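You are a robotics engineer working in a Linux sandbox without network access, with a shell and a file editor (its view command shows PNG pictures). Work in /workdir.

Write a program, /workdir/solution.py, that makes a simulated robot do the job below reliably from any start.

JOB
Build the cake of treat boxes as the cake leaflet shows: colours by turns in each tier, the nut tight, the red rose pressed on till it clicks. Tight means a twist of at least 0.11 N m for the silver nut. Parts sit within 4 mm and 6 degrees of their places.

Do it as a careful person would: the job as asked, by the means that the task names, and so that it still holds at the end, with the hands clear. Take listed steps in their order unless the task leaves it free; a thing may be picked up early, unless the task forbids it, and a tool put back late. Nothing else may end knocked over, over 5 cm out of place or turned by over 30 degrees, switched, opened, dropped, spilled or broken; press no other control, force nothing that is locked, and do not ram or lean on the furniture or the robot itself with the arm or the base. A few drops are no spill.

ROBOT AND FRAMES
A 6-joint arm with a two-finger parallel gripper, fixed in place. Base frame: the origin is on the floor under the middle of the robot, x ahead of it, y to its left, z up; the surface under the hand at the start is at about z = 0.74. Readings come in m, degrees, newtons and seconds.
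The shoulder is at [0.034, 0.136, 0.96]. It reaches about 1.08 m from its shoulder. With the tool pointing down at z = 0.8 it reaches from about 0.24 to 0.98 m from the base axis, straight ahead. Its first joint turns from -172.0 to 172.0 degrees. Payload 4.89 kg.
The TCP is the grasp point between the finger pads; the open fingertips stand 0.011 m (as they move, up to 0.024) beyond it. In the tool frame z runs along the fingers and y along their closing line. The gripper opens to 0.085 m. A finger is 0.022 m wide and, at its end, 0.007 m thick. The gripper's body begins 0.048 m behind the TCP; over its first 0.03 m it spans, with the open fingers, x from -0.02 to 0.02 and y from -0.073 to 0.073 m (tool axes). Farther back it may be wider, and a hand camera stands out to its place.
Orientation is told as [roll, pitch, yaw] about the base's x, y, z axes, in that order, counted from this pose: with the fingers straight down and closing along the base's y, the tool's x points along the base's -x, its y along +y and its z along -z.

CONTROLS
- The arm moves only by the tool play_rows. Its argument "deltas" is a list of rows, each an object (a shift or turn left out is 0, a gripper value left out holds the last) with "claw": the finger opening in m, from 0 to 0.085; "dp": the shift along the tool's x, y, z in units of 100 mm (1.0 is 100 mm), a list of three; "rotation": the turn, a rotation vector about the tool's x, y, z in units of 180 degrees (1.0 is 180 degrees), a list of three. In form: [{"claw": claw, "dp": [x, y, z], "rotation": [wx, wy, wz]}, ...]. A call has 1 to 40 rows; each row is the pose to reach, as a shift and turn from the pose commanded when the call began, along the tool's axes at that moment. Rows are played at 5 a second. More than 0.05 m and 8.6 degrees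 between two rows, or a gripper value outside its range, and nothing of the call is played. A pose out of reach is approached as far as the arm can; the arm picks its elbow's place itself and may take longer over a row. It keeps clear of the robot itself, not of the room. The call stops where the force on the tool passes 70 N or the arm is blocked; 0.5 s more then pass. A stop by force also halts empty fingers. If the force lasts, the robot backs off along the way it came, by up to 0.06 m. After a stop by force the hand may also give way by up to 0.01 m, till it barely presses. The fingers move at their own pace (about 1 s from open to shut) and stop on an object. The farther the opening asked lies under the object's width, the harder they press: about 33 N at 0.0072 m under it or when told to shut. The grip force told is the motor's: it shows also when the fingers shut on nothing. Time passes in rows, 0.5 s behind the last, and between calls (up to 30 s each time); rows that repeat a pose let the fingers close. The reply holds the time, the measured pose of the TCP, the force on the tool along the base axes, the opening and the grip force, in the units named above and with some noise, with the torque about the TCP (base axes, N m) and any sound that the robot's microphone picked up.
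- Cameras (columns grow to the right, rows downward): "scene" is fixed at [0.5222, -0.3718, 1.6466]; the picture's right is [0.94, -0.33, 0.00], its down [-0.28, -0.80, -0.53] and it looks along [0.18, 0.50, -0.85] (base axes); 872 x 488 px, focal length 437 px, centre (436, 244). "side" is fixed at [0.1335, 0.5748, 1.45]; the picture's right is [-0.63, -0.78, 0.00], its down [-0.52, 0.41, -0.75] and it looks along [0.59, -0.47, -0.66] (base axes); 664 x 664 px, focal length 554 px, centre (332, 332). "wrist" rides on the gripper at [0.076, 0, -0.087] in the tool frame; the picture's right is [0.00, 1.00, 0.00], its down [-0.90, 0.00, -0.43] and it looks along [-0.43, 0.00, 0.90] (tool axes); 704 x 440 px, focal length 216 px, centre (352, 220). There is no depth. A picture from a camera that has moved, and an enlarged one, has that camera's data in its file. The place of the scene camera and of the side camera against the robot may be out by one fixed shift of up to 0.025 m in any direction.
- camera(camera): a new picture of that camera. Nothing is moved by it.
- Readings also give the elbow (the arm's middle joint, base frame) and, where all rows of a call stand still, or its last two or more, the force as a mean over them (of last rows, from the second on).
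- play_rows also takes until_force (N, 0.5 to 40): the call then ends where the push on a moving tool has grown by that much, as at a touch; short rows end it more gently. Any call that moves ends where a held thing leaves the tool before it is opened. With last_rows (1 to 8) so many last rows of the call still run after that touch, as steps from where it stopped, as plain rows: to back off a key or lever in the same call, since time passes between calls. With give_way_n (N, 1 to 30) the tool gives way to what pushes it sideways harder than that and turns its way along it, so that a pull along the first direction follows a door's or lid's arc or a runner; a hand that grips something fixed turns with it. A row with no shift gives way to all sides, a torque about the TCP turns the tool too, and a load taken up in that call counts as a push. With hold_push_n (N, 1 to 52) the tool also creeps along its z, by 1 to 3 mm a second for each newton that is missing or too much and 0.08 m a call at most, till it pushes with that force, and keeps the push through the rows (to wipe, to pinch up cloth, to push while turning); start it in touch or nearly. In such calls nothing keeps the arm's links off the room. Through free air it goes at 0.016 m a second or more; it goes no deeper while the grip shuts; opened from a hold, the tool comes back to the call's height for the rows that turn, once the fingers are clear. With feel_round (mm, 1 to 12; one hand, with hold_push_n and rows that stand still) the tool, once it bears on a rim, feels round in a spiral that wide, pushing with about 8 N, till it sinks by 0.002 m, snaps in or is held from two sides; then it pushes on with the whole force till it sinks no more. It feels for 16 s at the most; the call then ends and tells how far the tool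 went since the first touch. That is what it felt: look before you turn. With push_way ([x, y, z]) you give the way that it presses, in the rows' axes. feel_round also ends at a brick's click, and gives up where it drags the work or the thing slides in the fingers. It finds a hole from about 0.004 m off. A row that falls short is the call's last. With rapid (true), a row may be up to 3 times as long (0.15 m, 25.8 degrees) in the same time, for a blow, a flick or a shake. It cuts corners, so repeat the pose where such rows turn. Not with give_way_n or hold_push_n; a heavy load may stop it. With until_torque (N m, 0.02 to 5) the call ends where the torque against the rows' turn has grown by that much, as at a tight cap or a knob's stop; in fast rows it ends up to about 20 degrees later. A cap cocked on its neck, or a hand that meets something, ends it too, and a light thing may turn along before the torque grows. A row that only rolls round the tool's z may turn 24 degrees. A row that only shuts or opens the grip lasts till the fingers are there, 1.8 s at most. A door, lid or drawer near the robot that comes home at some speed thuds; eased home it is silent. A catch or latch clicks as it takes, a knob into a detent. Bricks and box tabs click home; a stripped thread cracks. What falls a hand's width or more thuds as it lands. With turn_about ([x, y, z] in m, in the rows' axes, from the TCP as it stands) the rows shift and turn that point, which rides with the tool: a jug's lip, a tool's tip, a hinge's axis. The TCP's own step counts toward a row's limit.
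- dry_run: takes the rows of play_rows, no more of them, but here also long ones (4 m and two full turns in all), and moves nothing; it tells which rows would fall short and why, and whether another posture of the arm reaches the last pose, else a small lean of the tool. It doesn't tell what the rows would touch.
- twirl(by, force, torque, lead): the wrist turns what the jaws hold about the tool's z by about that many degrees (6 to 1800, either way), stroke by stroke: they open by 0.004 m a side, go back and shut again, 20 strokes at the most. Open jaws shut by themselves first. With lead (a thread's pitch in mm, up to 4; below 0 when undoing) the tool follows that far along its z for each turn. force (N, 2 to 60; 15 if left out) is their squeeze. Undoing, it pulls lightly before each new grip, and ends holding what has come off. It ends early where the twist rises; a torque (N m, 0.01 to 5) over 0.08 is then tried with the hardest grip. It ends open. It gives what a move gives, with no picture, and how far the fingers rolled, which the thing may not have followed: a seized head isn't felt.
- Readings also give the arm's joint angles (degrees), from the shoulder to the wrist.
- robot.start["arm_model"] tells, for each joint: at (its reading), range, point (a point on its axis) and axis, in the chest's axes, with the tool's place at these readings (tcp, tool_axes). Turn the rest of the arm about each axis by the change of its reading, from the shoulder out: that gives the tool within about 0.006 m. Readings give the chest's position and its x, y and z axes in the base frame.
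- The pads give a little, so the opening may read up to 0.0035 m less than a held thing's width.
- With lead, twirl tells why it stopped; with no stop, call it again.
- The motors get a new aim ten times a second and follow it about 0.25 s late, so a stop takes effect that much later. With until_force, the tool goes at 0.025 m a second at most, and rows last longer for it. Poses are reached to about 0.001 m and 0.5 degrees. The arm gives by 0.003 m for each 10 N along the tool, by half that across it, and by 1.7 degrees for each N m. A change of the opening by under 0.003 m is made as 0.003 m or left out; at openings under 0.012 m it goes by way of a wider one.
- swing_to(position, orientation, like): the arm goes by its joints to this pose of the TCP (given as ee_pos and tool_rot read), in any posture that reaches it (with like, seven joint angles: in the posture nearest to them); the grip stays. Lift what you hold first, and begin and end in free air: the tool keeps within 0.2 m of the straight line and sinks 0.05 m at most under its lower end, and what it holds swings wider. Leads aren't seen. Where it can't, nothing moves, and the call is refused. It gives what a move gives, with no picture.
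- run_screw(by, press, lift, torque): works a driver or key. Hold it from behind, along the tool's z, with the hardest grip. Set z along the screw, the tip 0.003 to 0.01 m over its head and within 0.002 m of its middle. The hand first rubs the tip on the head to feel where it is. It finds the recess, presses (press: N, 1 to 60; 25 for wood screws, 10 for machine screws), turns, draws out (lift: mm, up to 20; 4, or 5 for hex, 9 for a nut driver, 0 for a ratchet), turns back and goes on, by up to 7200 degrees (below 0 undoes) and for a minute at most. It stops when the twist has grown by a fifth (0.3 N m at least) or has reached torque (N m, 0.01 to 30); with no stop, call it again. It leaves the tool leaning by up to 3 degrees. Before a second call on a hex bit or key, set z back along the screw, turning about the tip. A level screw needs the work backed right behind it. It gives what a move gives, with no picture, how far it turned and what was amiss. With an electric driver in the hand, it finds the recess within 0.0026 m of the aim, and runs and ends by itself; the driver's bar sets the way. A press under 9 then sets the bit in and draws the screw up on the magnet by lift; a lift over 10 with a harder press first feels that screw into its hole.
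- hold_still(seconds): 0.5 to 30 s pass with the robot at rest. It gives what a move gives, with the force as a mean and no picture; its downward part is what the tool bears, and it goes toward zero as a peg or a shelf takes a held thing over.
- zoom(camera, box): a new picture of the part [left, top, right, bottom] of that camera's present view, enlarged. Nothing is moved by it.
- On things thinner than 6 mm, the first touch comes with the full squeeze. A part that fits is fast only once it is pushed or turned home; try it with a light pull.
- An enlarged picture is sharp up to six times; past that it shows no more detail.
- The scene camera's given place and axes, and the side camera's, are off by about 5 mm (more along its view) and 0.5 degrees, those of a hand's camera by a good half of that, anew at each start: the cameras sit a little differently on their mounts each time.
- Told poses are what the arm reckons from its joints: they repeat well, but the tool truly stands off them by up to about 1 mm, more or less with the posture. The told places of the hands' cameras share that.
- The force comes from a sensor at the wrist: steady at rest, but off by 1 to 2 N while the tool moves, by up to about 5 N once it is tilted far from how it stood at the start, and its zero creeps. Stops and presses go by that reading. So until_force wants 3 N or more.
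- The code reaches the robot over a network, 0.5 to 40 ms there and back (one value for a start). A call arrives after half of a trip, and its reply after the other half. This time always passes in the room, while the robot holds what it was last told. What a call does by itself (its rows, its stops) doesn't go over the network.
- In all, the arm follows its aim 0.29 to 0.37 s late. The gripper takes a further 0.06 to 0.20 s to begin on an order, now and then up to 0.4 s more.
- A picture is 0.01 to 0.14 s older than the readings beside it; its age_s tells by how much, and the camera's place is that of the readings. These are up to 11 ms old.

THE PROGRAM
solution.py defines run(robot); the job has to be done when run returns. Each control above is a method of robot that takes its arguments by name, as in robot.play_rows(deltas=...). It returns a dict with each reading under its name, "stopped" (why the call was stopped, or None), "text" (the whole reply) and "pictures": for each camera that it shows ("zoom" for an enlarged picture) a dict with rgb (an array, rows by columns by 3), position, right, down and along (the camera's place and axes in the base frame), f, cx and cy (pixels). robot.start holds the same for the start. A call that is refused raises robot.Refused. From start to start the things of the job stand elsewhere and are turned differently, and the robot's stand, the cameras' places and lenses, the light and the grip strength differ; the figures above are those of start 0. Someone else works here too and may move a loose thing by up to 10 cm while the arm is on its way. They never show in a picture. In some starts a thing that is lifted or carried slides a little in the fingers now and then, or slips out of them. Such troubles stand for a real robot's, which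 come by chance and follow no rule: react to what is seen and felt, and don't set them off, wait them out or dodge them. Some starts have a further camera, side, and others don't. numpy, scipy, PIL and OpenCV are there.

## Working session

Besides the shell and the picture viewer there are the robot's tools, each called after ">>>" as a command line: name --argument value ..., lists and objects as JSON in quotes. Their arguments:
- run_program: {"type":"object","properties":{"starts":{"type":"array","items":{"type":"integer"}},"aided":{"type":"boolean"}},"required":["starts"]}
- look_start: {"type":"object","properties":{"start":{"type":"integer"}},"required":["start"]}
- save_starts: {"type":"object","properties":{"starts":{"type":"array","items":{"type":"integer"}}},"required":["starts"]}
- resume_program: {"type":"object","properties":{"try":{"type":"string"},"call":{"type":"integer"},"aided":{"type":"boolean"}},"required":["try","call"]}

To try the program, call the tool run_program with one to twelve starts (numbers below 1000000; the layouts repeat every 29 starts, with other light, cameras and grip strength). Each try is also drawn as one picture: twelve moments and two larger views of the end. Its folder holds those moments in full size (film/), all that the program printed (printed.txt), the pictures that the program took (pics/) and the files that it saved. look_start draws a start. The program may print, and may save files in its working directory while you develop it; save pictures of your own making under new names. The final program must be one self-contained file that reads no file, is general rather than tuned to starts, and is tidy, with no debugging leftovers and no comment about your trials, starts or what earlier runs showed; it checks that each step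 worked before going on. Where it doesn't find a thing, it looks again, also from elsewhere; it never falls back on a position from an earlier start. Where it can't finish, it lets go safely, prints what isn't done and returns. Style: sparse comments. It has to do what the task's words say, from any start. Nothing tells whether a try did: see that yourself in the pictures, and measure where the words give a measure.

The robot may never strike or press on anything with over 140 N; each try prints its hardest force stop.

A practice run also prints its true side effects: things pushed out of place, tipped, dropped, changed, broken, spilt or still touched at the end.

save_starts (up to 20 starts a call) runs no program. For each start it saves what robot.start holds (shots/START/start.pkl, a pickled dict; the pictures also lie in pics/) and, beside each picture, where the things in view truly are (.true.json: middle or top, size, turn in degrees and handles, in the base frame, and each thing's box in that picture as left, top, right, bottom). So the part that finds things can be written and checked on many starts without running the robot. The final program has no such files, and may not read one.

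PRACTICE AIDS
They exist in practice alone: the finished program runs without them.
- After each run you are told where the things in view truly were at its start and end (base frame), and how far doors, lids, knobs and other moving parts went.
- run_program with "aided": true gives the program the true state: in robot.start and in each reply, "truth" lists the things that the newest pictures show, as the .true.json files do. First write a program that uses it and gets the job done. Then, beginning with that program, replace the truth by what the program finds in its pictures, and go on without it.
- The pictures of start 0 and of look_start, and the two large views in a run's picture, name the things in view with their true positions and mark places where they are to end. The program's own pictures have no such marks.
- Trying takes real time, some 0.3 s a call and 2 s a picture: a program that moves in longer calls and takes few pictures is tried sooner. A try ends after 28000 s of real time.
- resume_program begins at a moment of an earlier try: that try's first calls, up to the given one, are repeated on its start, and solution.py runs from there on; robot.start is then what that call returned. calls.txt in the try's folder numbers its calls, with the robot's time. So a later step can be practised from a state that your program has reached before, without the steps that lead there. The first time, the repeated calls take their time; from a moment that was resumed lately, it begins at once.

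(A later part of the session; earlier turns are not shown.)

```bash
cd /workdir && cat dev/p2_vis.py
```

```text
# ---------------------------------------------------------------- seeing

MOUNT = frame([76.3 * MM, 0.15 * MM, -86.8 * MM], rot(90 * DEG * Z) @ rot(-25.5 * DEG * X))  # camera in the tool frame
CELL = 1 * MM  # a pixel of a plan
BINS = 8  # edge directions in a plan


def fingertip(opening):
    """How far the fingertips stand beyond the TCP."""
    return np.interp(opening, [0, 0.018, 0.03, 0.05, 0.07, 0.085], [0.024, 0.0243, 0.0235, 0.0212, 0.0163, 0.0111])


def hand_boxes(opening):
    """The fingers and the palm as ranges of x, y and z in the tool frame."""
    tip, y = fingertip(opening), opening / 2
    finger = [((-0.011, 0.011), (y, y + 0.007), (tip - 0.038, tip)),
              ((-0.011, 0.011), (y + 0.005, y + 0.014), (tip - 0.04, tip - 0.013)),
              ((-0.018, 0.018), (y, y + 0.03), (-0.08, tip - 0.04))]
    palm = ((-0.02, 0.02), (-0.07, 0.07), (-0.08, -0.045))
    return finger + [(x, (-far, -near), z) for x, (near, far), z in finger] + [palm]


@functools.cache
def hand_points(millimetres):
    """Points on the surface of the hand and its camera at this opening."""
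    body, camera = ((-0.04, 0.04), (-0.04, 0.04), (-0.29, -0.078)), ((0.04, 0.095), (-0.025, 0.025), (-0.125, -0.072))
    points = []
    for box in np.array(hand_boxes(millimetres * MM) + [body, camera]):
        step = 4 * MM if box[2, 1] > 0 else 10 * MM
        cloud = np.array(list(itertools.product(*[np.linspace(a, b, 2 + int((b - a) / step)) for a, b in box])))
        points.append(cloud[((cloud == box[:, 0]) | (cloud == box[:, 1])).any(1)])
    return np.vstack(points)


def chroma(logs):
    return logs[..., [0, 2]] - logs[..., 1:2]


def likeness(colour, tints):
    """How well these chroma values, counted from the mat's, suit a colour: 0 to 1."""
    low, high = np.array(COLOURS[colour], np.float32).reshape(2, 2).T
    off = np.maximum(np.maximum(low - tints, tints - high), 0)
    return np.exp(-0.5 * (off ** 2).sum(-1) / 0.035 ** 2)


def sample(image, uv):
    uv = uv.astype(np.float32)
    return cv2.remap(image, uv[..., 0], uv[..., 1], cv2.INTER_LINEAR)


class Lens:
    """What is known of the hand camera: its error on the mount and the colour in which it shows the mat."""

    def __init__(self):
        self.error = np.eye(4)
        self.mat = np.zeros(2, np.float32)


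class View:
    """A picture of the hand camera."""

    def __init__(self, picture, opening, lens):
        self.lens, self.f = lens, picture["f"]
        self.centre = np.array([picture["cx"], picture["cy"]]) - 0.5
        axes = np.array([picture["right"], picture["down"], picture["along"]]).T
        self.tool = frame(picture["position"], rot(rotvec(axes))) @ inv(MOUNT)
        self.logs = np.log(cv2.GaussianBlur(np.asarray(picture["rgb"], np.float32), (0, 0), 0.8) + 8)
        self.clear = np.zeros(self.logs.shape[:2], np.float32)
        self.clear[4:-4, 4:-4] = 1
        for box in hand_boxes(opening):
            corners = apply(self.tool, np.array(list(itertools.product(*box))))
            hull = cv2.convexHull(self.project(corners).clip(-9999, 9999).astype(np.int32))
            cv2.fillConvexPoly(self.clear, hull, 0)
            cv2.polylines(self.clear, [hull], True, 0, 1 + int(self.f / 60))

    @property
    def camera(self):
        return self.tool @ self.lens.error @ MOUNT

    @property
    def eye(self):
        return self.camera[:3, 3]

    def pixels(self, points):
        return points[..., :2] / np.maximum(points[..., 2:], 1e-3) * self.f + self.centre

    def project(self, points):
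        return self.pixels(apply(inv(self.camera), points))

    def on_level(self, uv, z):
        rays = np.c_[(uv - self.centre) / self.f, np.ones(len(uv))] @ self.camera[:3, :3].T
        return self.eye + rays * (z - self.eye[2]) / np.minimum(rays[:, 2:], -0.05)

    def shows(self, points, others=()):
        shown = sample(self.clear, self.project(points)[None])[0] > 0.99
        for other in others:
            back = inv(other.pose)
            shown &= ~other.kind.hides(apply(back, points), apply(back, self.eye))
        return shown

    def masked(self):
        """The same view, showing only where the mat is."""
        other = copy.copy(self)
        other.logs = np.dstack([4.8 - likeness("mat", cv2.GaussianBlur(chroma(self.logs), (0, 0), 1) - self.lens.mat)] * 3)
        return other

    def crossings(self, uv, normals, reach):
        """The picture's edges along these normals: offsets in pixels and strengths from 0 to 1."""
        steps = np.arange(-reach - 2, reach + 3)
        line = uv[:, None] + normals[:, None] * steps[:, None]
        tangents = (normals[:, ::-1] * [1, -1])[:, None]
        profile = sum(sample(self.logs, line + k * tangents) for k in (-1.5, 0, 1.5)) / 3
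        # Halfway between the logarithm and plain brightness, so that blur shifts an edge little.
        slope = norm(profile[:, 2:] - profile[:, :-2], axis=2) * np.exp(0.7 * (profile[:, 1:-1].mean(2) - 4.8))
        before, peak, after = slope[:, :-2], slope[:, 1:-1], slope[:, 2:]
        is_peak = (peak >= before) & (peak > after) & (sample(self.clear, line[:, 2:-2]) > 0.99)
        offsets = steps[2:-2] + is_peak * 0.5 * (before - after) / np.minimum(before - 2 * peak + after, -1e-9)
        return offsets, is_peak * peak ** 2 / (peak ** 2 + 0.07 ** 2)


def seen_edges(kind, pose, view, others=()):
    """The part's edges that a view shows, with their pixels and normals."""
    points, tangents, weights = kind.edges(apply(inv(pose), view.eye))
    if len(points):
        shown = view.shows(apply(pose, points), others)
        points, tangents, weights = points[shown], tangents[shown], weights[shown]
    uv = view.project(apply(pose, points))
    run = view.project(apply(pose, points + 1e-4 * tangents)) - uv
    return points, weights, uv, run[:, ::-1] * [1, -1] / (norm(run, axis=1, keepdims=True) + 1e-12)


def solve(kind, views, state, spread, reach, others=()):
    """Fits the numbers x for which state(x), a part's pose and the camera's error, lays its edges on the pictures'.

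    spread is the doubt in each number beforehand, reach how far off an edge may lie.
    """
    x = np.zeros(len(spread))
    for blur in (reach, max(reach / 3, 0.5 * MM), 0.4 * MM):
        pose, error = state(x)
        nudged = [state(x + 1e-5 * e) for e in np.eye(len(x))]
        rows = []
        for view in views:
            view.lens.error = error
            points, weights, uv, normals = seen_edges(kind, pose, view, others)
            if len(points) < 8:
                continue
            pixel = norm(apply(pose, kind.middle) - view.eye) / view.f
            moved = np.array([view.pixels(apply(inv(view.tool @ e @ MOUNT) @ T, points)) for T, e in nudged])
            slopes = ((moved - uv) * normals).sum(2).T * pixel / 1e-5
            offsets, strengths = view.crossings(uv, normals, int(np.ceil(2.2 * blur / pixel)) + 2)
            trust = weights / max(weights.sum(), 40) / (0.06 * MM + 0.1 * pixel) ** 2
            rows.append((slopes, offsets * pixel, strengths, trust, pixel))
        change = np.zeros(len(x))
        for width in blur * 0.8 ** np.arange(6):
            lhs, rhs = np.diag(spread ** -2.0), -x / spread ** 2
            for slopes, offsets, strengths, trust, pixel in rows:
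                near = strengths * np.exp(-0.5 * ((offsets - (slopes @ change)[:, None]) / max(width, 0.8 * pixel)) ** 2)
                total = near.sum(1) + 1e-9
                weighted = slopes.T * trust * total / (total + 0.2)
                lhs, rhs = lhs + weighted @ slopes, rhs + weighted @ ((near * offsets).sum(1) / total)
            change = np.linalg.solve(lhs, rhs)
        x = x + change
    pose, error = state(x)
    for view in views:
        view.lens.error = error
    return pose


def fit(kind, pose, views, shift=3 * MM, rise=2 * MM, lean=5 * DEG, spin=10 * DEG, reach=2 * MM, others=()):
    """The pose near this one that suits the views best."""
    middle = apply(pose, kind.middle)
    error = views[0].lens.error

    def state(x):
        return frame(middle + x[:3], rot(x[3:])) @ shifted(pose, -middle), error

    return solve(kind, views, state, np.array([shift, shift, rise, lean, lean, spin]), reach, others)


def agreement(kind, pose, views, others=()):
    """How far the views bear out the part's edges and its colours at this pose, each from 0 to 1."""
    edges, weight, colours = 0.0, 0.0, {}
    for view in views:
        points, weights, uv, normals = seen_edges(kind, pose, view, others)
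        if len(points) < 8:
            continue
        pixel = norm(apply(pose, kind.middle) - view.eye) / view.f
        slack = max(0.9, (0.8 if kind is ROSE else 0.45) * MM / pixel)
        offsets, strengths = view.crossings(uv, normals, int(2 * slack) + 2)
        edges += weights @ (np.sqrt(strengths) * np.exp(-0.5 * (offsets / slack) ** 4)).max(1)
        weight += weights.sum()
        for colour, spots in kind.colours(apply(inv(pose), view.eye)).items():
            spots = apply(pose, spots)
            tints = chroma(sample(view.logs, view.project(spots)[None])[0]) - view.lens.mat
            colours.setdefault(colour, []).extend(likeness(colour, tints)[view.shows(spots, others)])
    means = [np.mean(values) for values in colours.values() if len(values)]
    return edges / max(weight, 15), np.prod(np.add(means, 0.02)) ** (1 / len(means)) if means else 0.0


class Plan:
    """A view redrawn as seen from straight above, for trying many poses at once."""

    def __init__(self, view, low, high, level):
        self.view, self.low, self.level = view, np.asarray(low), level
        x, y = np.meshgrid(*[np.arange(a, b, CELL) for a, b in zip(low, high)], indexing="ij")
        uv = view.project(np.dstack([x, y, np.full_like(x, level)]))
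        shrink = CELL * view.f / norm(np.r_[np.add(low, high) / 2, level] - view.eye)
        logs = sample(cv2.GaussianBlur(view.logs, (0, 0), max(0.3, 0.45 * shrink)), uv)
        self.clear = cv2.erode((sample(view.clear, uv) > 0.99).astype(np.float32), np.ones((3, 3)), borderValue=0)
        self.tints = chroma(logs) - view.lens.mat
        bright = cv2.GaussianBlur(logs[..., 1], (0, 0), 1.5)
        paler = np.clip((bright - cv2.morphologyEx(bright, cv2.MORPH_OPEN, np.ones((55, 55)))) / 0.12 - 1, 0, 1)
        self.maps = {"green": likeness("green", self.tints) * paler * self.clear}
        dx, dy = np.gradient(logs, axis=(0, 1))
        slopes = [norm(dx * np.cos(a) + dy * np.sin(a), axis=2) for a in np.arange(BINS) * np.pi / BINS]
        edges = []
        for k in range(BINS):
            clean = np.maximum(slopes[k] - 1.2 * slopes[k - BINS // 2], 0).astype(np.float32)
            edges.append(cv2.GaussianBlur(clean ** 2 / (clean ** 2 + 0.04 ** 2) * self.clear, (0, 0), 0.9))
        self.edges = np.array(edges)

    def colour(self, name):
        if name not in self.maps:
            self.maps[name] = likeness(name, self.tints) * self.clear
        return self.maps[name]

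    def discount(self, things):
        """Blanks the colours that these known parts account for."""
        for thing in things:
            for name, solid in itertools.product(thing.kind.patches, thing.kind.solids):
                index = self.index(np.zeros((1, 2)), apply(thing.pose, solid.corners))[0]
                outline = cv2.convexHull(np.c_[np.divmod(index, self.clear.shape[1])[::-1]].astype(np.int32))
                cv2.fillConvexPoly(self.colour(name), outline, 0)

    def index(self, places, points):
        """The flat pixel indices of these points when they are shifted to each of the places."""
        eye = self.view.eye
        scale = ((eye[2] - self.level) / (eye[2] - points[:, 2]) / CELL).astype(np.float32)
        rest = ((eye[:2] - self.low) / CELL + points[:, :2] * scale[:, None] + 0.5).astype(np.float32)
        places = (places - eye[:2]).astype(np.float32)
        i, j = [(places[:, k, None] * scale + rest[:, k]).astype(np.int32).clip(0, self.clear.shape[k] - 1) for k in (0, 1)]
        return i * self.clear.shape[1] + j

    def propose(self, kind, places, rests, most):
        """The likeliest poses of a part with its middle over one of the places, lying as one of rests does."""
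        level = (apply(rests[0], kind.middle)[2] + apply(rests[0], kind.corners)[:, 2].max()) / 2
        for name, size in zip(kind.colours(apply(inv(rests[0]), 100 * Z)), (1, int(2 * kind.radius / CELL))):
            near = cv2.dilate(cv2.blur(self.colour(name), (7, 7)), np.ones((size + 12, size + 12)))
            places = places[near.ravel()[self.index(places, level * Z[None])[:, 0]] > 0.3]
        if not len(places):
            return []
        rests = [shifted(rest, -apply(rest, kind.middle) * [1, 1, 0]) for rest in rests]
        scores = np.zeros((len(rests), len(places)), np.float32)
        for score, rest in zip(scores, rests):
            eye = apply(inv(rest), 100 * Z)
            suits = [self.colour(name).ravel()[self.index(places, apply(rest, spots))].mean(1) + 0.02
                     for name, spots in kind.colours(eye).items()]
            suits = np.prod(suits, 0) ** (1 / max(len(suits), 1)) * np.ones(len(places))
            hopeful = suits > 0.35
            points, tangents, weights = kind.edges(eye)
            run = tangents @ rest[:3, :3].T
            bins = np.round((np.arctan2(run[:, 1], run[:, 0]) + np.pi / 2) / np.pi * BINS).astype(int) % BINS
            found = self.edges.ravel()[self.index(places[hopeful], apply(rest, points)) + bins * self.clear.size]
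            score[hopeful] = suits[hopeful] * (found @ weights) / weights.sum()
        proposals = []
        while len(proposals) < most and scores.max() > 0.12:
            k, n = np.unravel_index(scores.argmax(), scores.shape)
            proposals.append(Thing(kind, shifted(rests[k], [*places[n], 0]), scores[k, n]))
            scores[:, norm(places - places[n], axis=1) < 0.012 + 0.3 * kind.radius] = 0
        return proposals


def grid(low, high, step=2 * MM):
    return np.dstack(np.meshgrid(*[np.arange(a, b, step) for a, b in zip(low, high)])).reshape(-1, 2)


def resting(kind, level, tipped, step=None):
    """The poses of a part that is tipped so and rests on this level, at every turn about the vertical."""
    step = step or (7.5 * DEG if kind.orbit or tipped[2, 2] ** 2 < 0.99 else 2 * np.pi)
    at = (level - (kind.corners @ tipped[2]).min()) * Z
    return [frame(at, rot(a * Z) @ tipped) for a in np.arange(0, 2 * np.pi - step / 2, step)]


def usual_rests(kind, level):
    """A part's poses standing and lying, in groups."""
    if kind.orbit:
        sides = [rot(swing(-normal)).T for normal in (*kind.solids[0].normals[[0, -4]], X)]
    else:
        sides = [rot(90 * DEG * Y)] * (kind in (COLUMN, ROSE))
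    return [resting(kind, level, tipped) for tipped in [np.eye(3), *sides]]


def odd_rests(kind, level):
    """A part's poses at every tilt, in groups."""
    groups = []
    for lean in np.arange(0, 91 if kind in (COLUMN, NUT) else 181, 22.5 if kind.orbit else 15) * DEG:
        count = max(1, round(14 * np.sin(lean))) if kind.orbit else 1
        groups += [resting(kind, level, rot(lean * flat(2 * np.pi * k / count)))[::2] for k in range(count)]
    return groups


def overlap(thing, others):
    """Whether the part would fill room that one of the others takes up."""
    inner = np.vstack([solid.corners.mean(0) + 0.6 * (solid.corners[::5] - solid.corners.mean(0)) for solid in thing.kind.solids])
    inner = apply(thing.pose, inner)
    return any(other.distance(inner).min() < 0 for other in others if apart(other.pose, thing.pose) < 0.16)


def exposure(thing, views, others):
    """The share of the part that the others leave uncovered in the view that shows it best."""
    points = apply(thing.pose, thing.kind.surface[::4])
    return max(view.shows(points, others).mean() for view in views)


def search(kind, plans, places, groups, known, most, views=None, guesses=()):
    """The parts of this kind that the plans show over these places, the surest first."""
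    views = views or [plan.view for plan in plans]
    proposals = [thing for plan, rests in itertools.product(plans, groups) for thing in plan.propose(kind, places, rests, most)]
    proposals = (thing.pose for thing in sorted(proposals, key=lambda thing: -thing.score) if not overlap(thing, known))
    candidates = []
    for pose in [*guesses, *itertools.islice(proposals, 60)]:
        others = [other for other in known if apart(other.pose, pose) < 0.2]
        for lean, rise, reach in ((0.01 * DEG, 0.3 * MM, 1.5 * MM), (12 * DEG, 5 * MM, 4 * MM), (12 * DEG, 5 * MM, 2 * MM)):
            pose = fit(kind, pose, views, rise=rise, lean=lean, reach=reach, others=others)
            thing = Thing(kind, pose, np.prod(agreement(kind, pose, views, others)) - 0.2 * lean)
            thing.score *= min(1, exposure(thing, views, others) / 0.6)
            candidates.append(thing)
            if thing.score > 0.9:
                break
    found = []
    for thing in sorted(candidates, key=lambda thing: -thing.score):
        if not overlap(thing, known + found):
            found.append(thing)
    return found


def collar_side(pose, views):
    """The nut's pose, turned over if the views show its collar on the other side."""
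    other = fit(NUT, pose @ NUT.over @ frame(-COLLAR.height * Z), views, 1 * MM, 1 * MM, 2 * DEG, reach=1 * MM)
    down, up = sorted((pose, other), key=lambda T: T[2, 2])
    note("collar %.2f" % agreement(COLLAR, down, views)[0])
    return down if agreement(COLLAR, down, views)[0] > 0.5 else up


def calibrate(pose, views, rise):
    """Finds the camera's error on its mount, and the large plate's pose, from views of the plate from several sides."""
    spread = np.array([5 * MM, 5 * MM, rise] + [5 * MM] * 3 + [0.3 * DEG] * 3)
    for kind, seen, reach in ((OUTLINE, [view.masked() for view in views], 8 * MM), (STAND, views, 1 * MM)):
        camera = views[0].lens.error @ MOUNT
        pose = solve(kind, seen, lambda x: (shifted(pose, x[:3]), camera @ frame(x[3:6], rot(x[6:])) @ inv(MOUNT)),
                     spread, reach)
    return pose
```

```bash
cd /workdir && cat dev/p3_arm.py dev/p4_bench.py
```

```text
# ---------------------------------------------------------------- moving

DOWN = np.diag([-1.0, 1.0, -1.0])


def hand(heading=0.0, lean=0.0):
    """The tool's axes with the camera looking toward heading and the fingers leaning that way."""
    return rot(heading * Z) @ rot(-lean * Y) @ DOWN


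def heading_of(T):
    return yaw(frame(R=T[:3, :3] @ DOWN))


class Trouble(Exception):
    """A step did not go as planned."""


class Arm:
    def __init__(self, robot):
        self.robot, self.lens = robot, Lens()
        self.biases = [np.zeros(6)]  # the hand camera's account of the tool's pose less the readings'
        self.read(robot.start)
        model = robot.start["arm_model"]
        joints = np.array(model["point"]) + robot.start["chest position"]
        across = np.array(model["axis"][1])
        links = np.diff(joints[[1, 3, 4]], axis=0)
        self.base = np.r_[joints[0, :2], joints[1, 2]]
        self.span = norm(links - np.outer(links @ across, across), axis=1).sum()
        self.offset = (joints[5] - self.base) @ across
        self.wrist = norm(np.cross(joints[6] - joints[5], self.pose[:3, 2]))
        self.length = (self.pose[:3, 3] - joints[5]) @ self.pose[:3, 2]

    def read(self, reply):
        self.told = frame(reply["ee_pos"], Rotation.from_euler("xyz", reply["tool_rot"], degrees=True).as_matrix() @ DOWN)
        bias = np.median(self.biases[-15:], 0)
        self.pose = frame(self.told[:3, 3] + bias[:3], rot(bias[3:]) @ self.told[:3, :3])
        self.opening = reply["width"]
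        self.force = np.array(reply["contact_force"])
        self.heard = str(reply.get("heard", ""))
        return reply.get("stopped")

    def bearing(self, T):
        """The first joint's angle at this pose of the tool."""
        to = T[:3, 3] - self.length * T[:3, 2] - self.base
        return np.arctan2(to[1], to[0]) - np.arcsin(np.clip(self.offset / max(norm(to[:2]), 1e-6), -1, 1))

    def reaches(self, T, spare=0.012, roll=158 * DEG):
        """Whether the arm gets there elbow up, within the wrist's range and with the wrist well above the table."""
        across = flat(self.bearing(T) + np.pi / 2)
        axis = np.cross(across, T[:3, 2])
        if norm(axis) < 0.35:
            return False
        axis /= norm(axis)
        joint = T[:3, 3] - self.length * T[:3, 2] + self.wrist * axis
        to = joint - self.base
        within = 0.22 < norm(to - (to @ across) * across) < self.span - spare
        return within and axis @ T[:3, 0] >= np.cos(roll) and joint[2] > 0.87

    def angles(self, T):
        """The tool's lean as a rotation vector, and its heading within the wrist's range."""
        bearing = self.bearing(T)
        return swing(-T[:3, 2]), bearing + wrap(heading_of(T) - bearing)

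    def path(self, goals, step, start=None):
        poses = [self.pose if start is None else start]
        for goal in goals:
            start = poses[-1]
            (lean0, heading0), (lean1, heading1) = self.angles(start), self.angles(goal)
            tipping, turning = norm(lean1 - lean0), abs(heading1 - heading0)
            turn = np.hypot(tipping, turning) + 0.5 * min(tipping, turning)
            count = int(np.ceil(max(norm(goal[:3, 3] - start[:3, 3]) / step, turn / (7.5 * DEG), 1)))
            for t in np.arange(1, count + 1) / count:
                R = rot(lean0 + t * (lean1 - lean0)) @ hand(heading0 + t * (heading1 - heading0))
                poses.append(frame(start[:3, 3] + t * (goal[:3, 3] - start[:3, 3]), R))
        return poses[1:]

    def play(self, poses, claw=None, **options):
        """Plays the poses in as many calls as they need; tells why the arm stopped, if it did."""
        while poses:
            rows = []
            for relative in inv(self.pose) @ np.array(poses[:40]):
                turn = rotvec(relative[:3, :3]) / np.pi
                if norm(turn) > 0.94:
                    break
                rows.append({"dp": (relative[:3, 3] * 10).tolist(), "rotation": turn.tolist()})
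            if claw is not None:
                rows[0]["claw"] = float(claw)
            stopped = self.read(self.robot.play_rows(deltas=rows, **options))
            if stopped:
                return stopped
            poses, claw = poses[len(rows):], None

    def go(self, *goals, claw=None, step=0.04):
        """Moves through free air by way of the goals."""
        stopped = self.play(self.path(goals + goals[-1:], step), claw)
        if stopped:
            raise Trouble(f"the arm was stopped: {stopped}")

    def feel(self, *goals, step=4 * MM, force=4):
        """Moves slowly by way of the goals; tells whether it got there without touching anything."""
        return not self.play(self.path(goals, step), until_force=force)

    def grip(self, opening):
        self.read(self.robot.play_rows(deltas=[{"claw": float(opening)}]))

    def look(self, points=None, margin=6 * MM):
        """A picture of the hand camera, enlarged to frame these points if there are any."""
        if points is None:
            picture = self.robot.camera(camera="wrist")["pictures"]["wrist"]
        else:
            whole = self.robot.start["pictures"]["wrist"]
            extent = np.array(whole["rgb"].shape[1::-1], float)
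            at = apply(inv(self.pose @ self.lens.error @ MOUNT), np.atleast_2d(points))
            scale = whole["f"] / np.maximum(at[:, 2:], 0.03)
            low = ((at[:, :2] - margin) * scale + extent / 2).min(0).clip(0, extent)
            high = ((at[:, :2] + margin) * scale + extent / 2).max(0).clip(0, extent)
            half = extent / 2 * np.clip(((high - low) / extent).max(), 1 / 6, 1)
            centre = np.clip((low + high) / 2, half, extent - half)
            box = [int(v) for v in np.r_[centre - half, centre + half]]
            picture = self.robot.zoom(camera="wrist", box=box)["pictures"]["zoom"]
        view = View(picture, self.opening, self.lens)
        self.biases.append(np.r_[view.tool[:3, 3] - self.told[:3, 3], rotvec(view.tool[:3, :3] @ self.told[:3, :3].T)])
        self.pose = view.tool
        return view

    def vantage(self, point, distance, heading=0.0, lean=0.0, ahead=0.0):
        """A pose whose camera sees the point from this distance, that angle ahead of the tool's axis."""
        outward = flat(self.bearing(frame(point, DOWN)) + np.pi / 2)
        for extra, turn in itertools.product(np.arange(0, 50, 5) * DEG, (0, 25 * DEG, -25 * DEG)):
            R = rot(-extra * outward) @ hand(heading + turn, lean)
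            T = frame(point - R @ (MOUNT[:3, 3] + distance * np.array([-np.sin(ahead), 0, np.cos(ahead)])), R)
            if self.reaches(T, 0.02):
                return T
        raise Trouble("a place to look from is out of reach")


# ---------------------------------------------------------------- the bench

MAT_HEIGHT, MAT_THICKNESS = 0.75, 10 * MM
PARTS = (PLATE, PINK, BLUE, CREAM, GREEN, ROSE, COLUMN, NUT)  # the plainest to see come first
SEATED = 2.8 * MM  # the most that a part's corner may be off its place
UPPER_FLOOR = FLOOR + COLUMN.height + SMALL_FLOOR
NUT_SEAT = FLOOR + COLUMN.height + PLATE.height

Place = collections.namedtuple("Place", "kind height angle", defaults=[0.0])
COLUMN_PLACE, PLATE_PLACE = Place(COLUMN, FLOOR), Place(PLATE, FLOOR + COLUMN.height)
NUT_PLACE, ROSE_PLACE = Place(NUT, NUT_SEAT + 6 * MM), Place(ROSE, ROD_TOP - 7 * MM)  # where they first come to rest
LOWER_TIER = [Place((PINK, BLUE)[k % 2], FLOOR, (45 + 45 * k) * DEG) for k in range(8)]
UPPER_TIER = [Place((GREEN, CREAM)[k % 2], UPPER_FLOOR, (30 + 60 * k) * DEG) for k in range(6)]


def mat_colour(view):
    """The chroma of the largest greenish area in a view."""
    tints = cv2.GaussianBlur(chroma(view.logs), (0, 0), 1)
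    greenish = (view.clear > 0) & (view.logs[..., 1] > 4) & (tints[..., 0] < -0.05)
    count, labels, stats, _ = cv2.connectedComponentsWithStats(cv2.erode(greenish.astype(np.uint8), np.ones((3, 3))))
    return np.median(tints[labels == 1 + stats[1:, cv2.CC_STAT_AREA].argmax()], 0) if count > 1 else view.lens.mat


def mat_corners(views, stand):
    x, y = [stand[k, 3] + np.arange(-reach, reach, 2 * MM) for k, reach in enumerate((0.35, 0.55))]
    points = np.dstack([*np.meshgrid(x, y, indexing="ij"), np.full((len(x), len(y)), stand[2, 3])])
    mat = np.zeros(points.shape[:2], bool)
    for view in views:
        uv = view.project(points)
        mat |= (likeness("mat", chroma(sample(view.logs, uv)) - view.lens.mat) > 0.5) & (sample(view.clear, uv) > 0.99)
    x, y = x[mat.sum(1) > 0.4 * mat.sum(1).max()], y[mat.sum(0) > 0.4 * mat.sum(0).max()]
    return np.array([x[0], y[0]]) - MM, np.array([x[-1], y[-1]]) + MM


class Bench:
    """What stands where: the mat, the cake so far and the loose parts."""

    def __init__(self, stand, low, high):
        self.stand, self.low, self.high, self.level = Thing(STAND, stand), low, high, stand[2, 3]
        self.built, self.loose, self.doubtful = {}, [], []
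        batten = Kind("batten", [block((low[0], high[0]), (-0.01, 0.01), (-0.01, 0.015))], {})
        leaflet = Kind("leaflet", [block((0, 0.2), (-0.22, 0.22), (-0.1, 0))], {})
        self.leaflet = Thing(leaflet, frame([high[0], stand[1, 3], self.level - 0.015], rot(-50 * DEG * Y)))
        self.fixed = [self.leaflet] + [Thing(batten, frame([0, y, self.level])) for y in (low[1] - 0.01, high[1] + 0.01)]

    def things(self, but=None):
        return [thing for thing in [self.stand, *self.built.values(), *self.loose] if thing is not but]

    def on_mat(self, points, margin=0.0):
        return ((points[..., :2] > self.low + margin) & (points[..., :2] < self.high - margin)).all(-1)

    def ground(self, points, margin=0.0):
        return self.level - MAT_THICKNESS * ~self.on_mat(points, margin)

    def settled(self, thing):
        """The part's pose, raised if it would be sunk in the ground."""
        return shifted(thing.pose, max((self.ground(thing.corners, 8 * MM) - thing.corners[:, 2]).max(), 0) * Z)

    def clearance(self, points, but=None, enough=0.012):
        """How far these points stay from everything; below zero where they come too near the ground."""
        if (points[:, 2] - self.ground(points)).min() < 0.8 * MM:
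            return -1.0
        gap = enough
        for thing in self.things(but) + self.fixed:
            near = points[norm(points - thing.middle, axis=1) < thing.kind.radius + gap]
            if len(near):
                gap = min(gap, thing.distance(near).min())
        return gap

    def pose(self, place, rise=0.0, out=0.0):
        """The pose of a part in its place in the cake, or that far above and outside it."""
        radius = place.kind.orbit + out if place.kind.orbit else 0.0
        plate = self.built[PLATE_PLACE] if place in UPPER_TIER else self.stand
        at = np.r_[plate.pose[:2, 3], self.level + place.height + rise] + radius * flat(place.angle)
        return frame(at, rot(place.angle * Z))

    def misfit(self, place, pose):
        """How far the farthest corner of a part at this pose is from where it belongs."""
        goal = self.pose(place)
        if not place.kind.orbit:
            goal = goal @ frame(R=rot(yaw(pose) * Z))
        off = (apply(pose, place.kind.corners) - apply(goal, place.kind.corners)) * [1, 1, 0.7]  # heights are less sure
        return norm(off, axis=1).max()

    def stand_shift(self, views, held=()):
        """How far the views show the large plate to be from where it was; None if they don't show it there."""
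        pose, others = self.stand.pose, [*self.built.values(), *held]
        stages = ((OUTLINE, [view.masked() for view in views], 6 * MM), (STAND, views, 1 * MM))
        for kind, seen, reach in stages:
            pose = fit(kind, pose, seen, shift=reach, rise=0.001 * MM, lean=1e-6, reach=reach, others=others)
        edges = np.mean([agreement(kind, pose, seen, others)[0] for kind, seen, _ in stages])
        note("stand", (pose - self.stand.pose)[:2, 3] / MM, round(edges, 2))
        return (pose - self.stand.pose)[:3, 3] * [1, 1, 0] if edges > 0.3 else None

    def move_cake(self, by):
        for thing in [self.stand, *self.built.values()]:
            thing.pose = shifted(thing.pose, by)

    def missing(self, kind):
        return kind.count - sum(thing.kind is kind for thing in self.things())

    def strays(self):
        """The loose parts that lie on the cake."""
        return [thing for thing in self.loose if norm((thing.corners - self.stand.pose[:3, 3])[:, :2], axis=1).min() < 0.08]

    def berths(self, places, rise):
        """Those of the places where a part could rest this far above the mat, on the ground or on other things."""
        points = np.c_[places, np.full(len(places), self.level + rise + 6 * MM)]
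        gap = np.full(len(places), np.inf)
        for thing in self.things() + [self.leaflet]:
            near = norm(points - thing.middle, axis=1) < thing.kind.radius + 0.02
            gap[near] = np.minimum(gap[near], thing.distance(points[near]))
        return places[(gap > 0) & ((gap < 0.02) | (rise <= 0)) & (self.leaflet.distance(points) > 0.02 * (rise > 0))]

    def adopt(self, found, least):
        """Lists the surest of these as loose parts, as far as any are missing."""
        found.sort(key=lambda thing: -thing.score)
        for thing in found:
            if thing.score > least and self.missing(thing.kind) > 0 and not overlap(thing, self.things()):
                self.loose.append(thing)

    def take_stock(self, views, dropped=False, around=None):
        """Adds to the loose parts those that the views show: first those that rest flat, then any that have tumbled."""
        low, high = (self.low - [0.11, 0.04], self.high + 0.04) if around is None else (around - 0.11, around + 0.11)
        places, plans, found = grid(low, high), [], {kind: [] for kind in PARTS}
        for view in views:
            middle = view.on_level(np.array(view.clear.shape[::-1])[None] / 2, self.level)[0, :2]
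            plans.append(Plan(view, np.maximum(low - 0.04, middle - 0.22), np.minimum(high + 0.04, middle + 0.22),
                              self.level + 0.03))
        passes = [(usual_rests, 0), (odd_rests, -0.005)] + [(odd_rests, rise) for rise in (0.025, 0.05, 0.075, 0.1)] * dropped
        for rests, rise in passes:
            for plan in plans:
                plan.discount(self.things())
            for kind in PARTS:
                if self.missing(kind) > 0:
                    for thing in search(kind, plans, self.berths(places, rise), rests(kind, self.level + rise),
                                        self.things(), self.missing(kind) + 2):
                        thing.score -= 3 * norm(thing.middle[:2] - thing.middle[:2].clip(self.low - 0.03, self.high))
                        found[kind].append(thing)
                    self.adopt(found[kind], 0.6 if around is None else 0.8)
        self.doubtful = []
        for kind in PARTS:
            self.adopt(found[kind], 0.35)
            self.doubtful += [thing for thing in found[kind] if thing.score > 0.2 and not overlap(thing, self.things())][:3]
```

```bash
cd /workdir && sed -n 1,290p dev/p5_build.py
```

```text
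# ---------------------------------------------------------------- building

ROOM = 6 * MM  # between each finger and a part that it is to grip
SQUEEZE = 7.5 * MM
SNUG, TIGHT = 0.08, 0.14  # N m: the nut is spun down to the first, then turned slowly till it withstands the second
SLIDES = sorted(itertools.product((0, 6, -6, 14, -14, 24, -24), (0, 4, 8), (0, 8, -8)),  # pitch, drop in mm, spin
                key=lambda slide: np.abs(slide) @ [2, 3, 2])


def grasp(kind, turn, lean, past=0.0):
    """The tool's pose in the frame of the part that it holds."""
    height = max(kind.grip, kind.ledge + 2 * MM + 11 * MM * abs(np.sin(lean)))
    return frame(height * Z + past * np.sin(lean) * flat(turn), hand(turn, lean)) @ frame(-fingertip(kind.width) * Z)


def backed(T, kind, gap=0.012):
    """The pose from which the fingers go straight in to grip at T."""
    return T @ frame(-(kind.height - kind.grip + gap) * Z)


class Baker:
    def __init__(self, robot):
        self.robot, self.arm = robot, Arm(robot)
        self.bench = None
        self.held = None  # its pose is in the tool frame
        self.nudges = itertools.cycle(((0, 0), (-0.04, 0.05), (0.02, -0.05), (-0.07, -0.03)))

    # Finding things

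    def find_stand(self):
        low, high = np.array([0.3, -0.5]), np.array([1.05, 0.6])
        level = self.bench.level if self.bench else MAT_HEIGHT
        for x, y in ((0.68, 0.05), (0.58, 0.05), (0.7, 0.3), (0.7, -0.2)):
            self.move(frame([x, y, 1.12], hand()), claw=0.085)
            view = self.arm.look()
            if not self.bench:
                view.lens.mat = mat_colour(view)
            plan = Plan(view, low, high, level + RIM)
            for found in plan.propose(OUTLINE, grid(low, high, 3 * MM), [frame(level * Z)], 1):
                if found.score > 0.46:
                    return found.pose
        raise Trouble("the large plate is not to be seen")

    def view_mat(self, stand):
        views, nudge = [], next(self.nudges)
        for dx, dy in ((-0.13, 0), (-0.13, 0.26), (0.06, 0.26), (0.06, 0), (0.06, -0.26), (-0.13, -0.26)):
            point = stand[:3, 3] + [dx + nudge[0], dy + nudge[1], 0.01]
            self.move(self.arm.vantage(point, 0.36, ahead=8 * DEG), claw=0.085)
            views.append(self.arm.look(point, 0.185))
        return views

    def view_cake(self, stand):
        views = []
        for heading in (-80 * DEG, 80 * DEG):
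            self.move(self.arm.vantage(stand[:3, 3] + 0.06 * Z, 0.26, heading, 15 * DEG, 15 * DEG), claw=0.085)
            views.append(self.arm.look(Thing(STAND, stand).corners, 0.015))
        return views

    def follow_cake(self):
        """Views the cake from two sides, and looks round for it if it is not where it was."""
        bench = self.bench
        for _ in range(2):
            views = self.view_cake(bench.stand.pose)
            shift = bench.stand_shift(views)
            if shift is not None:
                bench.move_cake(shift * (norm(shift) > 0.8 * MM))
                return views
            bench.move_cake((self.find_stand() - bench.stand.pose)[:3, 3])
        raise Trouble("the large plate could not be measured")

    def touch_floor(self, stand):
        """The height of the large plate's floor, by a light touch."""
        arm = self.arm
        floor = frame(stand[:3, 3] + [-0.06, 0, FLOOR + fingertip(0.02)], hand())
        arm.go(shifted(floor, 0.15 * Z), claw=0.02)
        arm.go(shifted(floor, 0.02 * Z), shifted(floor, 5 * MM * Z))
        missed = arm.feel(shifted(floor, -6 * MM * Z), step=0.7 * MM, force=3)
        height = arm.pose[2, 3] - fingertip(arm.opening)
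        arm.go(shifted(floor, 0.15 * Z))
        if missed:
            raise Trouble("the large plate is not where it was seen")
        return height

    def survey(self):
        stand = self.find_stand()
        views, close = self.view_mat(stand), self.view_cake(stand)
        stand = calibrate(stand, views + close, 5 * MM)
        if agreement(STAND, stand, close)[0] < 0.6:
            raise Trouble("the large plate could not be measured")
        note("seen", stand[:3, 3] / MM)
        stand[2, 3] = self.touch_floor(stand) - FLOOR
        stand = calibrate(stand, views + close, 0.1 * MM)
        self.bench = Bench(stand, *mat_corners(views, stand))
        self.bench.take_stock(views)
        note("survey", stand[:3, 3] / MM, self.bench.low, self.bench.high, np.array(agreement(STAND, stand, close)), "missing", [(k.name, self.bench.missing(k)) for k in PARTS if self.bench.missing(k)], "odd", [t for t in self.bench.loose if t.score < 0.6 or tilt(t.pose) > 0.05], "doubtful", self.bench.doubtful)

    def check(self, place, views):
        """Looks for a part in its place, and lists it as built or, if it is off, as loose."""
        bench, kind = self.bench, place.kind
        felt = bench.built.pop(place, None)
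        others, found = list(bench.built.values()), []
        for rise, lean, reach, doubt in ((0.6 * MM, 0.3 * DEG, 1.5 * MM, 0), (4 * MM, 8 * DEG, 4 * MM, 0.2 / len(views))):
            pose = fit(kind, bench.pose(place), views, rise=rise, lean=lean, reach=reach, others=others)
            found.append(Thing(kind, pose, np.prod(agreement(kind, pose, views, others)) - doubt))
        thing = max(found, key=lambda thing: thing.score)
        note("check", round(place.angle / DEG), thing, "misfit %.1f" % (bench.misfit(place, thing.pose) / MM))
        snap(views[-1], [thing] + others)
        if thing.score > 0.45 and bench.misfit(place, thing.pose) < SEATED and kind is not ROSE:
            bench.built[place] = thing
        elif felt and not kind.orbit:
            bench.built[place] = felt  # it was felt going down the rod
        else:
            bench.adopt([thing], 0.45)
        return place in bench.built

    def spot(self, thing, views, reach, tumbled=False):
        """Measures a loose part afresh, within reach of where it was; tells how well the last view bears it out."""
        bench, kind, middle = self.bench, thing.kind, thing.middle
        margin, known = reach + kind.radius + 0.03, bench.things(thing)
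        plans = [Plan(view, middle[:2] - margin, middle[:2] + margin, middle[2]) for view in views[-1 - tumbled:]]
        groups = odd_rests(kind, thing.corners[:, 2].min()) if tumbled else usual_rests(kind, bench.level)
        found = search(kind, plans, grid(middle[:2] - reach, middle[:2] + reach), groups, known, 3 - 2 * tumbled, views, [thing.pose])
        score = min(found[0].score, np.prod(agreement(kind, found[0].pose, views[-1:], known))) if found else 0.0
        note("spot", tumbled, "%.2f" % score, found[:2])
        if score > 0.3:
            thing.pose, thing.score = collar_side(found[0].pose, views) if kind is NUT else found[0].pose, score
        return score

    def locate(self, thing, heading):
        """Looks at a loose part from near by, and around it if it has gone; gives the views that show it."""
        arm, opening = self.arm, thing.kind.width + 2 * ROOM
        for distance, reach in ((0.2, 0.03), (0.3, 0.12), (0.2, 0.03)):
            self.move(arm.vantage(thing.middle, distance, heading, ahead=8 * DEG), claw=opening)
            views = [arm.look(thing.corners, reach + 0.01)]
            score = self.spot(thing, views, reach)
            if reach > 0.1:
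                continue
            if score > 0.15 and (score < 0.7 or tilt(thing.pose) > 5 * DEG):
                aside = heading - np.copysign(90 * DEG, wrap(heading - arm.bearing(arm.pose)))
                self.move(arm.vantage(thing.middle, distance, aside, 15 * DEG, 8 * DEG))
                views.append(arm.look(thing.corners, reach + 0.01))
                score = self.spot(thing, views, 0.02, tumbled=True)
            if score > 0.5:
                return views
        return None

    def hunt(self, lost):
        """Looks from three sides for a part that has fallen out of the fingers."""
        arm, bench = self.arm, self.bench
        point, views = np.r_[lost.middle[:2], bench.level + 0.03], []
        for heading in (-90 * DEG, 90 * DEG, 0):
            self.move(arm.vantage(point, 0.32, heading, 15 * DEG, 8 * DEG), claw=0.085)
            views.append(arm.look(point, 0.14))
        for thing in bench.loose:
            if apart(thing.pose, lost.pose) < 0.11:
                self.spot(thing, views, 0.02)
        bench.take_stock(views, dropped=True, around=point[:2])
        note("hunt", bench.missing(lost.kind), bench.loose[-1:], bench.doubtful)

    # Moving about

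    def move(self, goal, claw=None):
        """Goes to a pose above the loose parts, round or over the cake."""
        arm, bench = self.arm, self.bench
        if not bench:
            return arm.go(goal, claw=claw)
        points = np.vstack([hand_points(round(opening / MM)) for opening in {arm.opening, claw or arm.opening}])
        if self.held:
            points = np.vstack([points, apply(self.held.pose, self.held.kind.surface)])

        def raised(T, height):
            return shifted(T, max(bench.level + height - apply(T, points)[:, 2].min(), 0) * Z)

        def detours(a, b):
            centre = bench.stand.pose[:3, 3] * [1, 1, 0]
            first, last = [np.arctan2(*(T[:3, 3] - centre)[1::-1]) for T in (a, b)]
            poses = arm.path([b], 0.02, a)
            short = wrap(last - first)
            for way in (short, short - np.sign(short) * 2 * np.pi):
                yield [frame(centre + max(0.1, norm(T[:2, 3] - centre[:2])) * flat(first + way * t) + T[2, 3] * Z, T[:3, :3])
                       for T, t in zip(poses, np.linspace(0, 1, len(poses) + 2)[1:])][1::2]

        def clear(T, ends):
            needed = min(0.006 + 0.15 * min(apart(T, end) for end in ends), 0.012)
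            return arm.reaches(T, 0.002, np.pi) and bench.clearance(apply(T, points), enough=0.013) > needed

        for height in np.arange(0.07, 0.24, 0.015):
            a, b = raised(arm.pose, height), raised(goal, height)
            for via in ([], *detours(a, b)):
                if all(clear(T, (a, b)) for T in arm.path([a, *via, b], 0.015, a)):
                    return arm.go(a, a, *via, b, b, goal, claw=claw)
        raise Trouble("there is no clear way for the arm")

    def room_for(self, T, kind, but=None):
        """The open hand's clearance at this pose and on its ways to and from it."""
        poses = [T, shifted(T, 0.02 * Z), backed(T, kind), shifted(backed(T, kind), 0.04 * Z)]
        if not all(self.arm.reaches(pose) for pose in poses + [shifted(T, 0.075 * Z)]):
            return -1.0
        points = hand_points(round((kind.width + 2 * ROOM) / MM))
        return min(self.bench.clearance(apply(pose, points), but) for pose in poses)

    # Picking up

    def choose_grasp(self, thing, goal):
        """A grasp that takes the part to its goal; failing that, one that takes it to a better spot, if there is any."""
        kind, thing.pose = thing.kind, self.bench.settled(thing)
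        if kind.orbit:
            # The camera makes a box out best from its rounded side.
            direct = [(side + turn, 0, cost + abs(turn) / 10)
                      for side, cost in ((180, 0), (0, 16)) for turn in range(-60, 61, 20)]
        else:
            axis = thing.pose[:3, 2]
            thing.pose = frame(thing.pose[:3, 3], rot(swing(axis)) @ rot(np.arctan2(axis[1], axis[0]) * Z))
            direct = [(a, 25 * (kind is COLUMN), 0) for a in range(0, 360, 15)]
        others = [(a, lean, abs(lean) / 5) for a in range(0, 360, 15) for lean in (0, 15, 25, 35, -25, -45, -60, -75)]
        side = np.eye(4)
        if kind in (NUT, ROSE) and thing.pose[2, 2] < -0.4:
            side, direct, others = kind.over, [], [choice for choice in others if choice[1] <= -45]
        for choices in (direct, others):
            options = []
            for (turn, lean, cost), past, end in itertools.product(choices, (6, 3, 0), [np.eye(4)] + [kind.over] * (kind is COLUMN)):
                G = side @ grasp(kind, turn * DEG, lean * DEG, past * MM)
                T = thing.pose @ end @ G
                if T[2, 2] < -0.48 and (lean or past == 6):
                    twist = abs(wrap(heading_of(T) - self.arm.bearing(T)))
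                    options.append((cost + twist - past / 6 + 8 * (1 + T[2, 2]), end, G))
            best, lowest = None, np.inf
            for cost, end, G in sorted(options, key=lambda option: option[0]):
                if cost >= lowest:
                    break
                room = self.room_for(thing.pose @ end @ G, kind, thing)
                if choices is direct and kind.orbit and room > 0:
                    room = min(room, self.room_for(goal @ G, kind, thing))
                cost += (0.012 - room) / MM
                if room > (2 if choices is direct else 0.5) * MM and cost < lowest:
                    best, lowest = (end, G), cost
            if best:
                thing.pose = thing.pose @ best[0]
                return best[1], choices is direct
        return None, False

    def pick(self, thing, goal):
        """Picks the part up; tells whether it is then held as its goal needs."""
        arm, bench, kind = self.arm, self.bench, thing.kind
        G, _ = self.choose_grasp(thing, goal)
        views = self.locate(thing, 0.0 if G is None else heading_of(thing.pose @ G))
        if not views:
            bench.loose.remove(thing)
            return False
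        G, direct = self.choose_grasp(thing, goal)
        if G is None:
            note("no grasp", thing)
            return False
        before = Thing(kind, thing.pose)
        self.move(backed(thing.pose @ G, kind))
        views.append(arm.look(thing.corners, 0.01))
        score, axis = self.spot(thing, views, 0.004), thing.pose[:3, 2]
        if kind is COLUMN:
            axis = axis * np.sign(axis @ before.pose[:3, 2])
        if score < 0.45 or norm(thing.middle - before.middle) > 0.005 or axis @ before.pose[:3, 2] < 0.9:
            return False
        if not kind.orbit:
            thing.pose = frame(thing.middle, rot(np.cross(before.pose[:3, 2], axis)) @ before.pose[:3, :3]) @ frame(-kind.middle)
        T = bench.settled(thing) @ G
        if not arm.feel(backed(T, kind, 4 * MM), T, T):
            raise Trouble(f"the fingers met something at the {kind.name}")
        arm.grip(kind.width - SQUEEZE)
        note("gripped", direct, arm.opening, arm.force, "lean %.0f" % (np.arccos(-T[2, 2]) / DEG))
        if not self.grips(kind):
            raise Trouble(f"the {kind.name} is not between the fingers")
        bench.loose.remove(thing)
        pose = inv(arm.pose) @ thing.pose
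        self.held = Thing(kind, shifted(pose, -apply(pose, kind.grip * Z)[1] * Y))
        if not arm.feel(*[shifted(arm.pose, 0.02 * Z)] * 2, force=10):
            raise Trouble(f"the {kind.name} does not come along")
        self.inspect()
        return direct

    def grips(self, kind):
        return -4.5 * MM < self.arm.opening - kind.width < 3 * MM

    def inspect(self):
        """Measures how the part sits in the fingers, where it may have slid."""
        arm, kind = self.arm, self.held.kind
        view = arm.look(apply(arm.pose, self.held.corners), 0.01)
        others = [thing for thing in self.bench.things() if apart(thing.pose, arm.pose) < 0.15]
        pads = (fingertip(kind.width) - 6 * MM) * Z
        best, highest = None, 0.0
```

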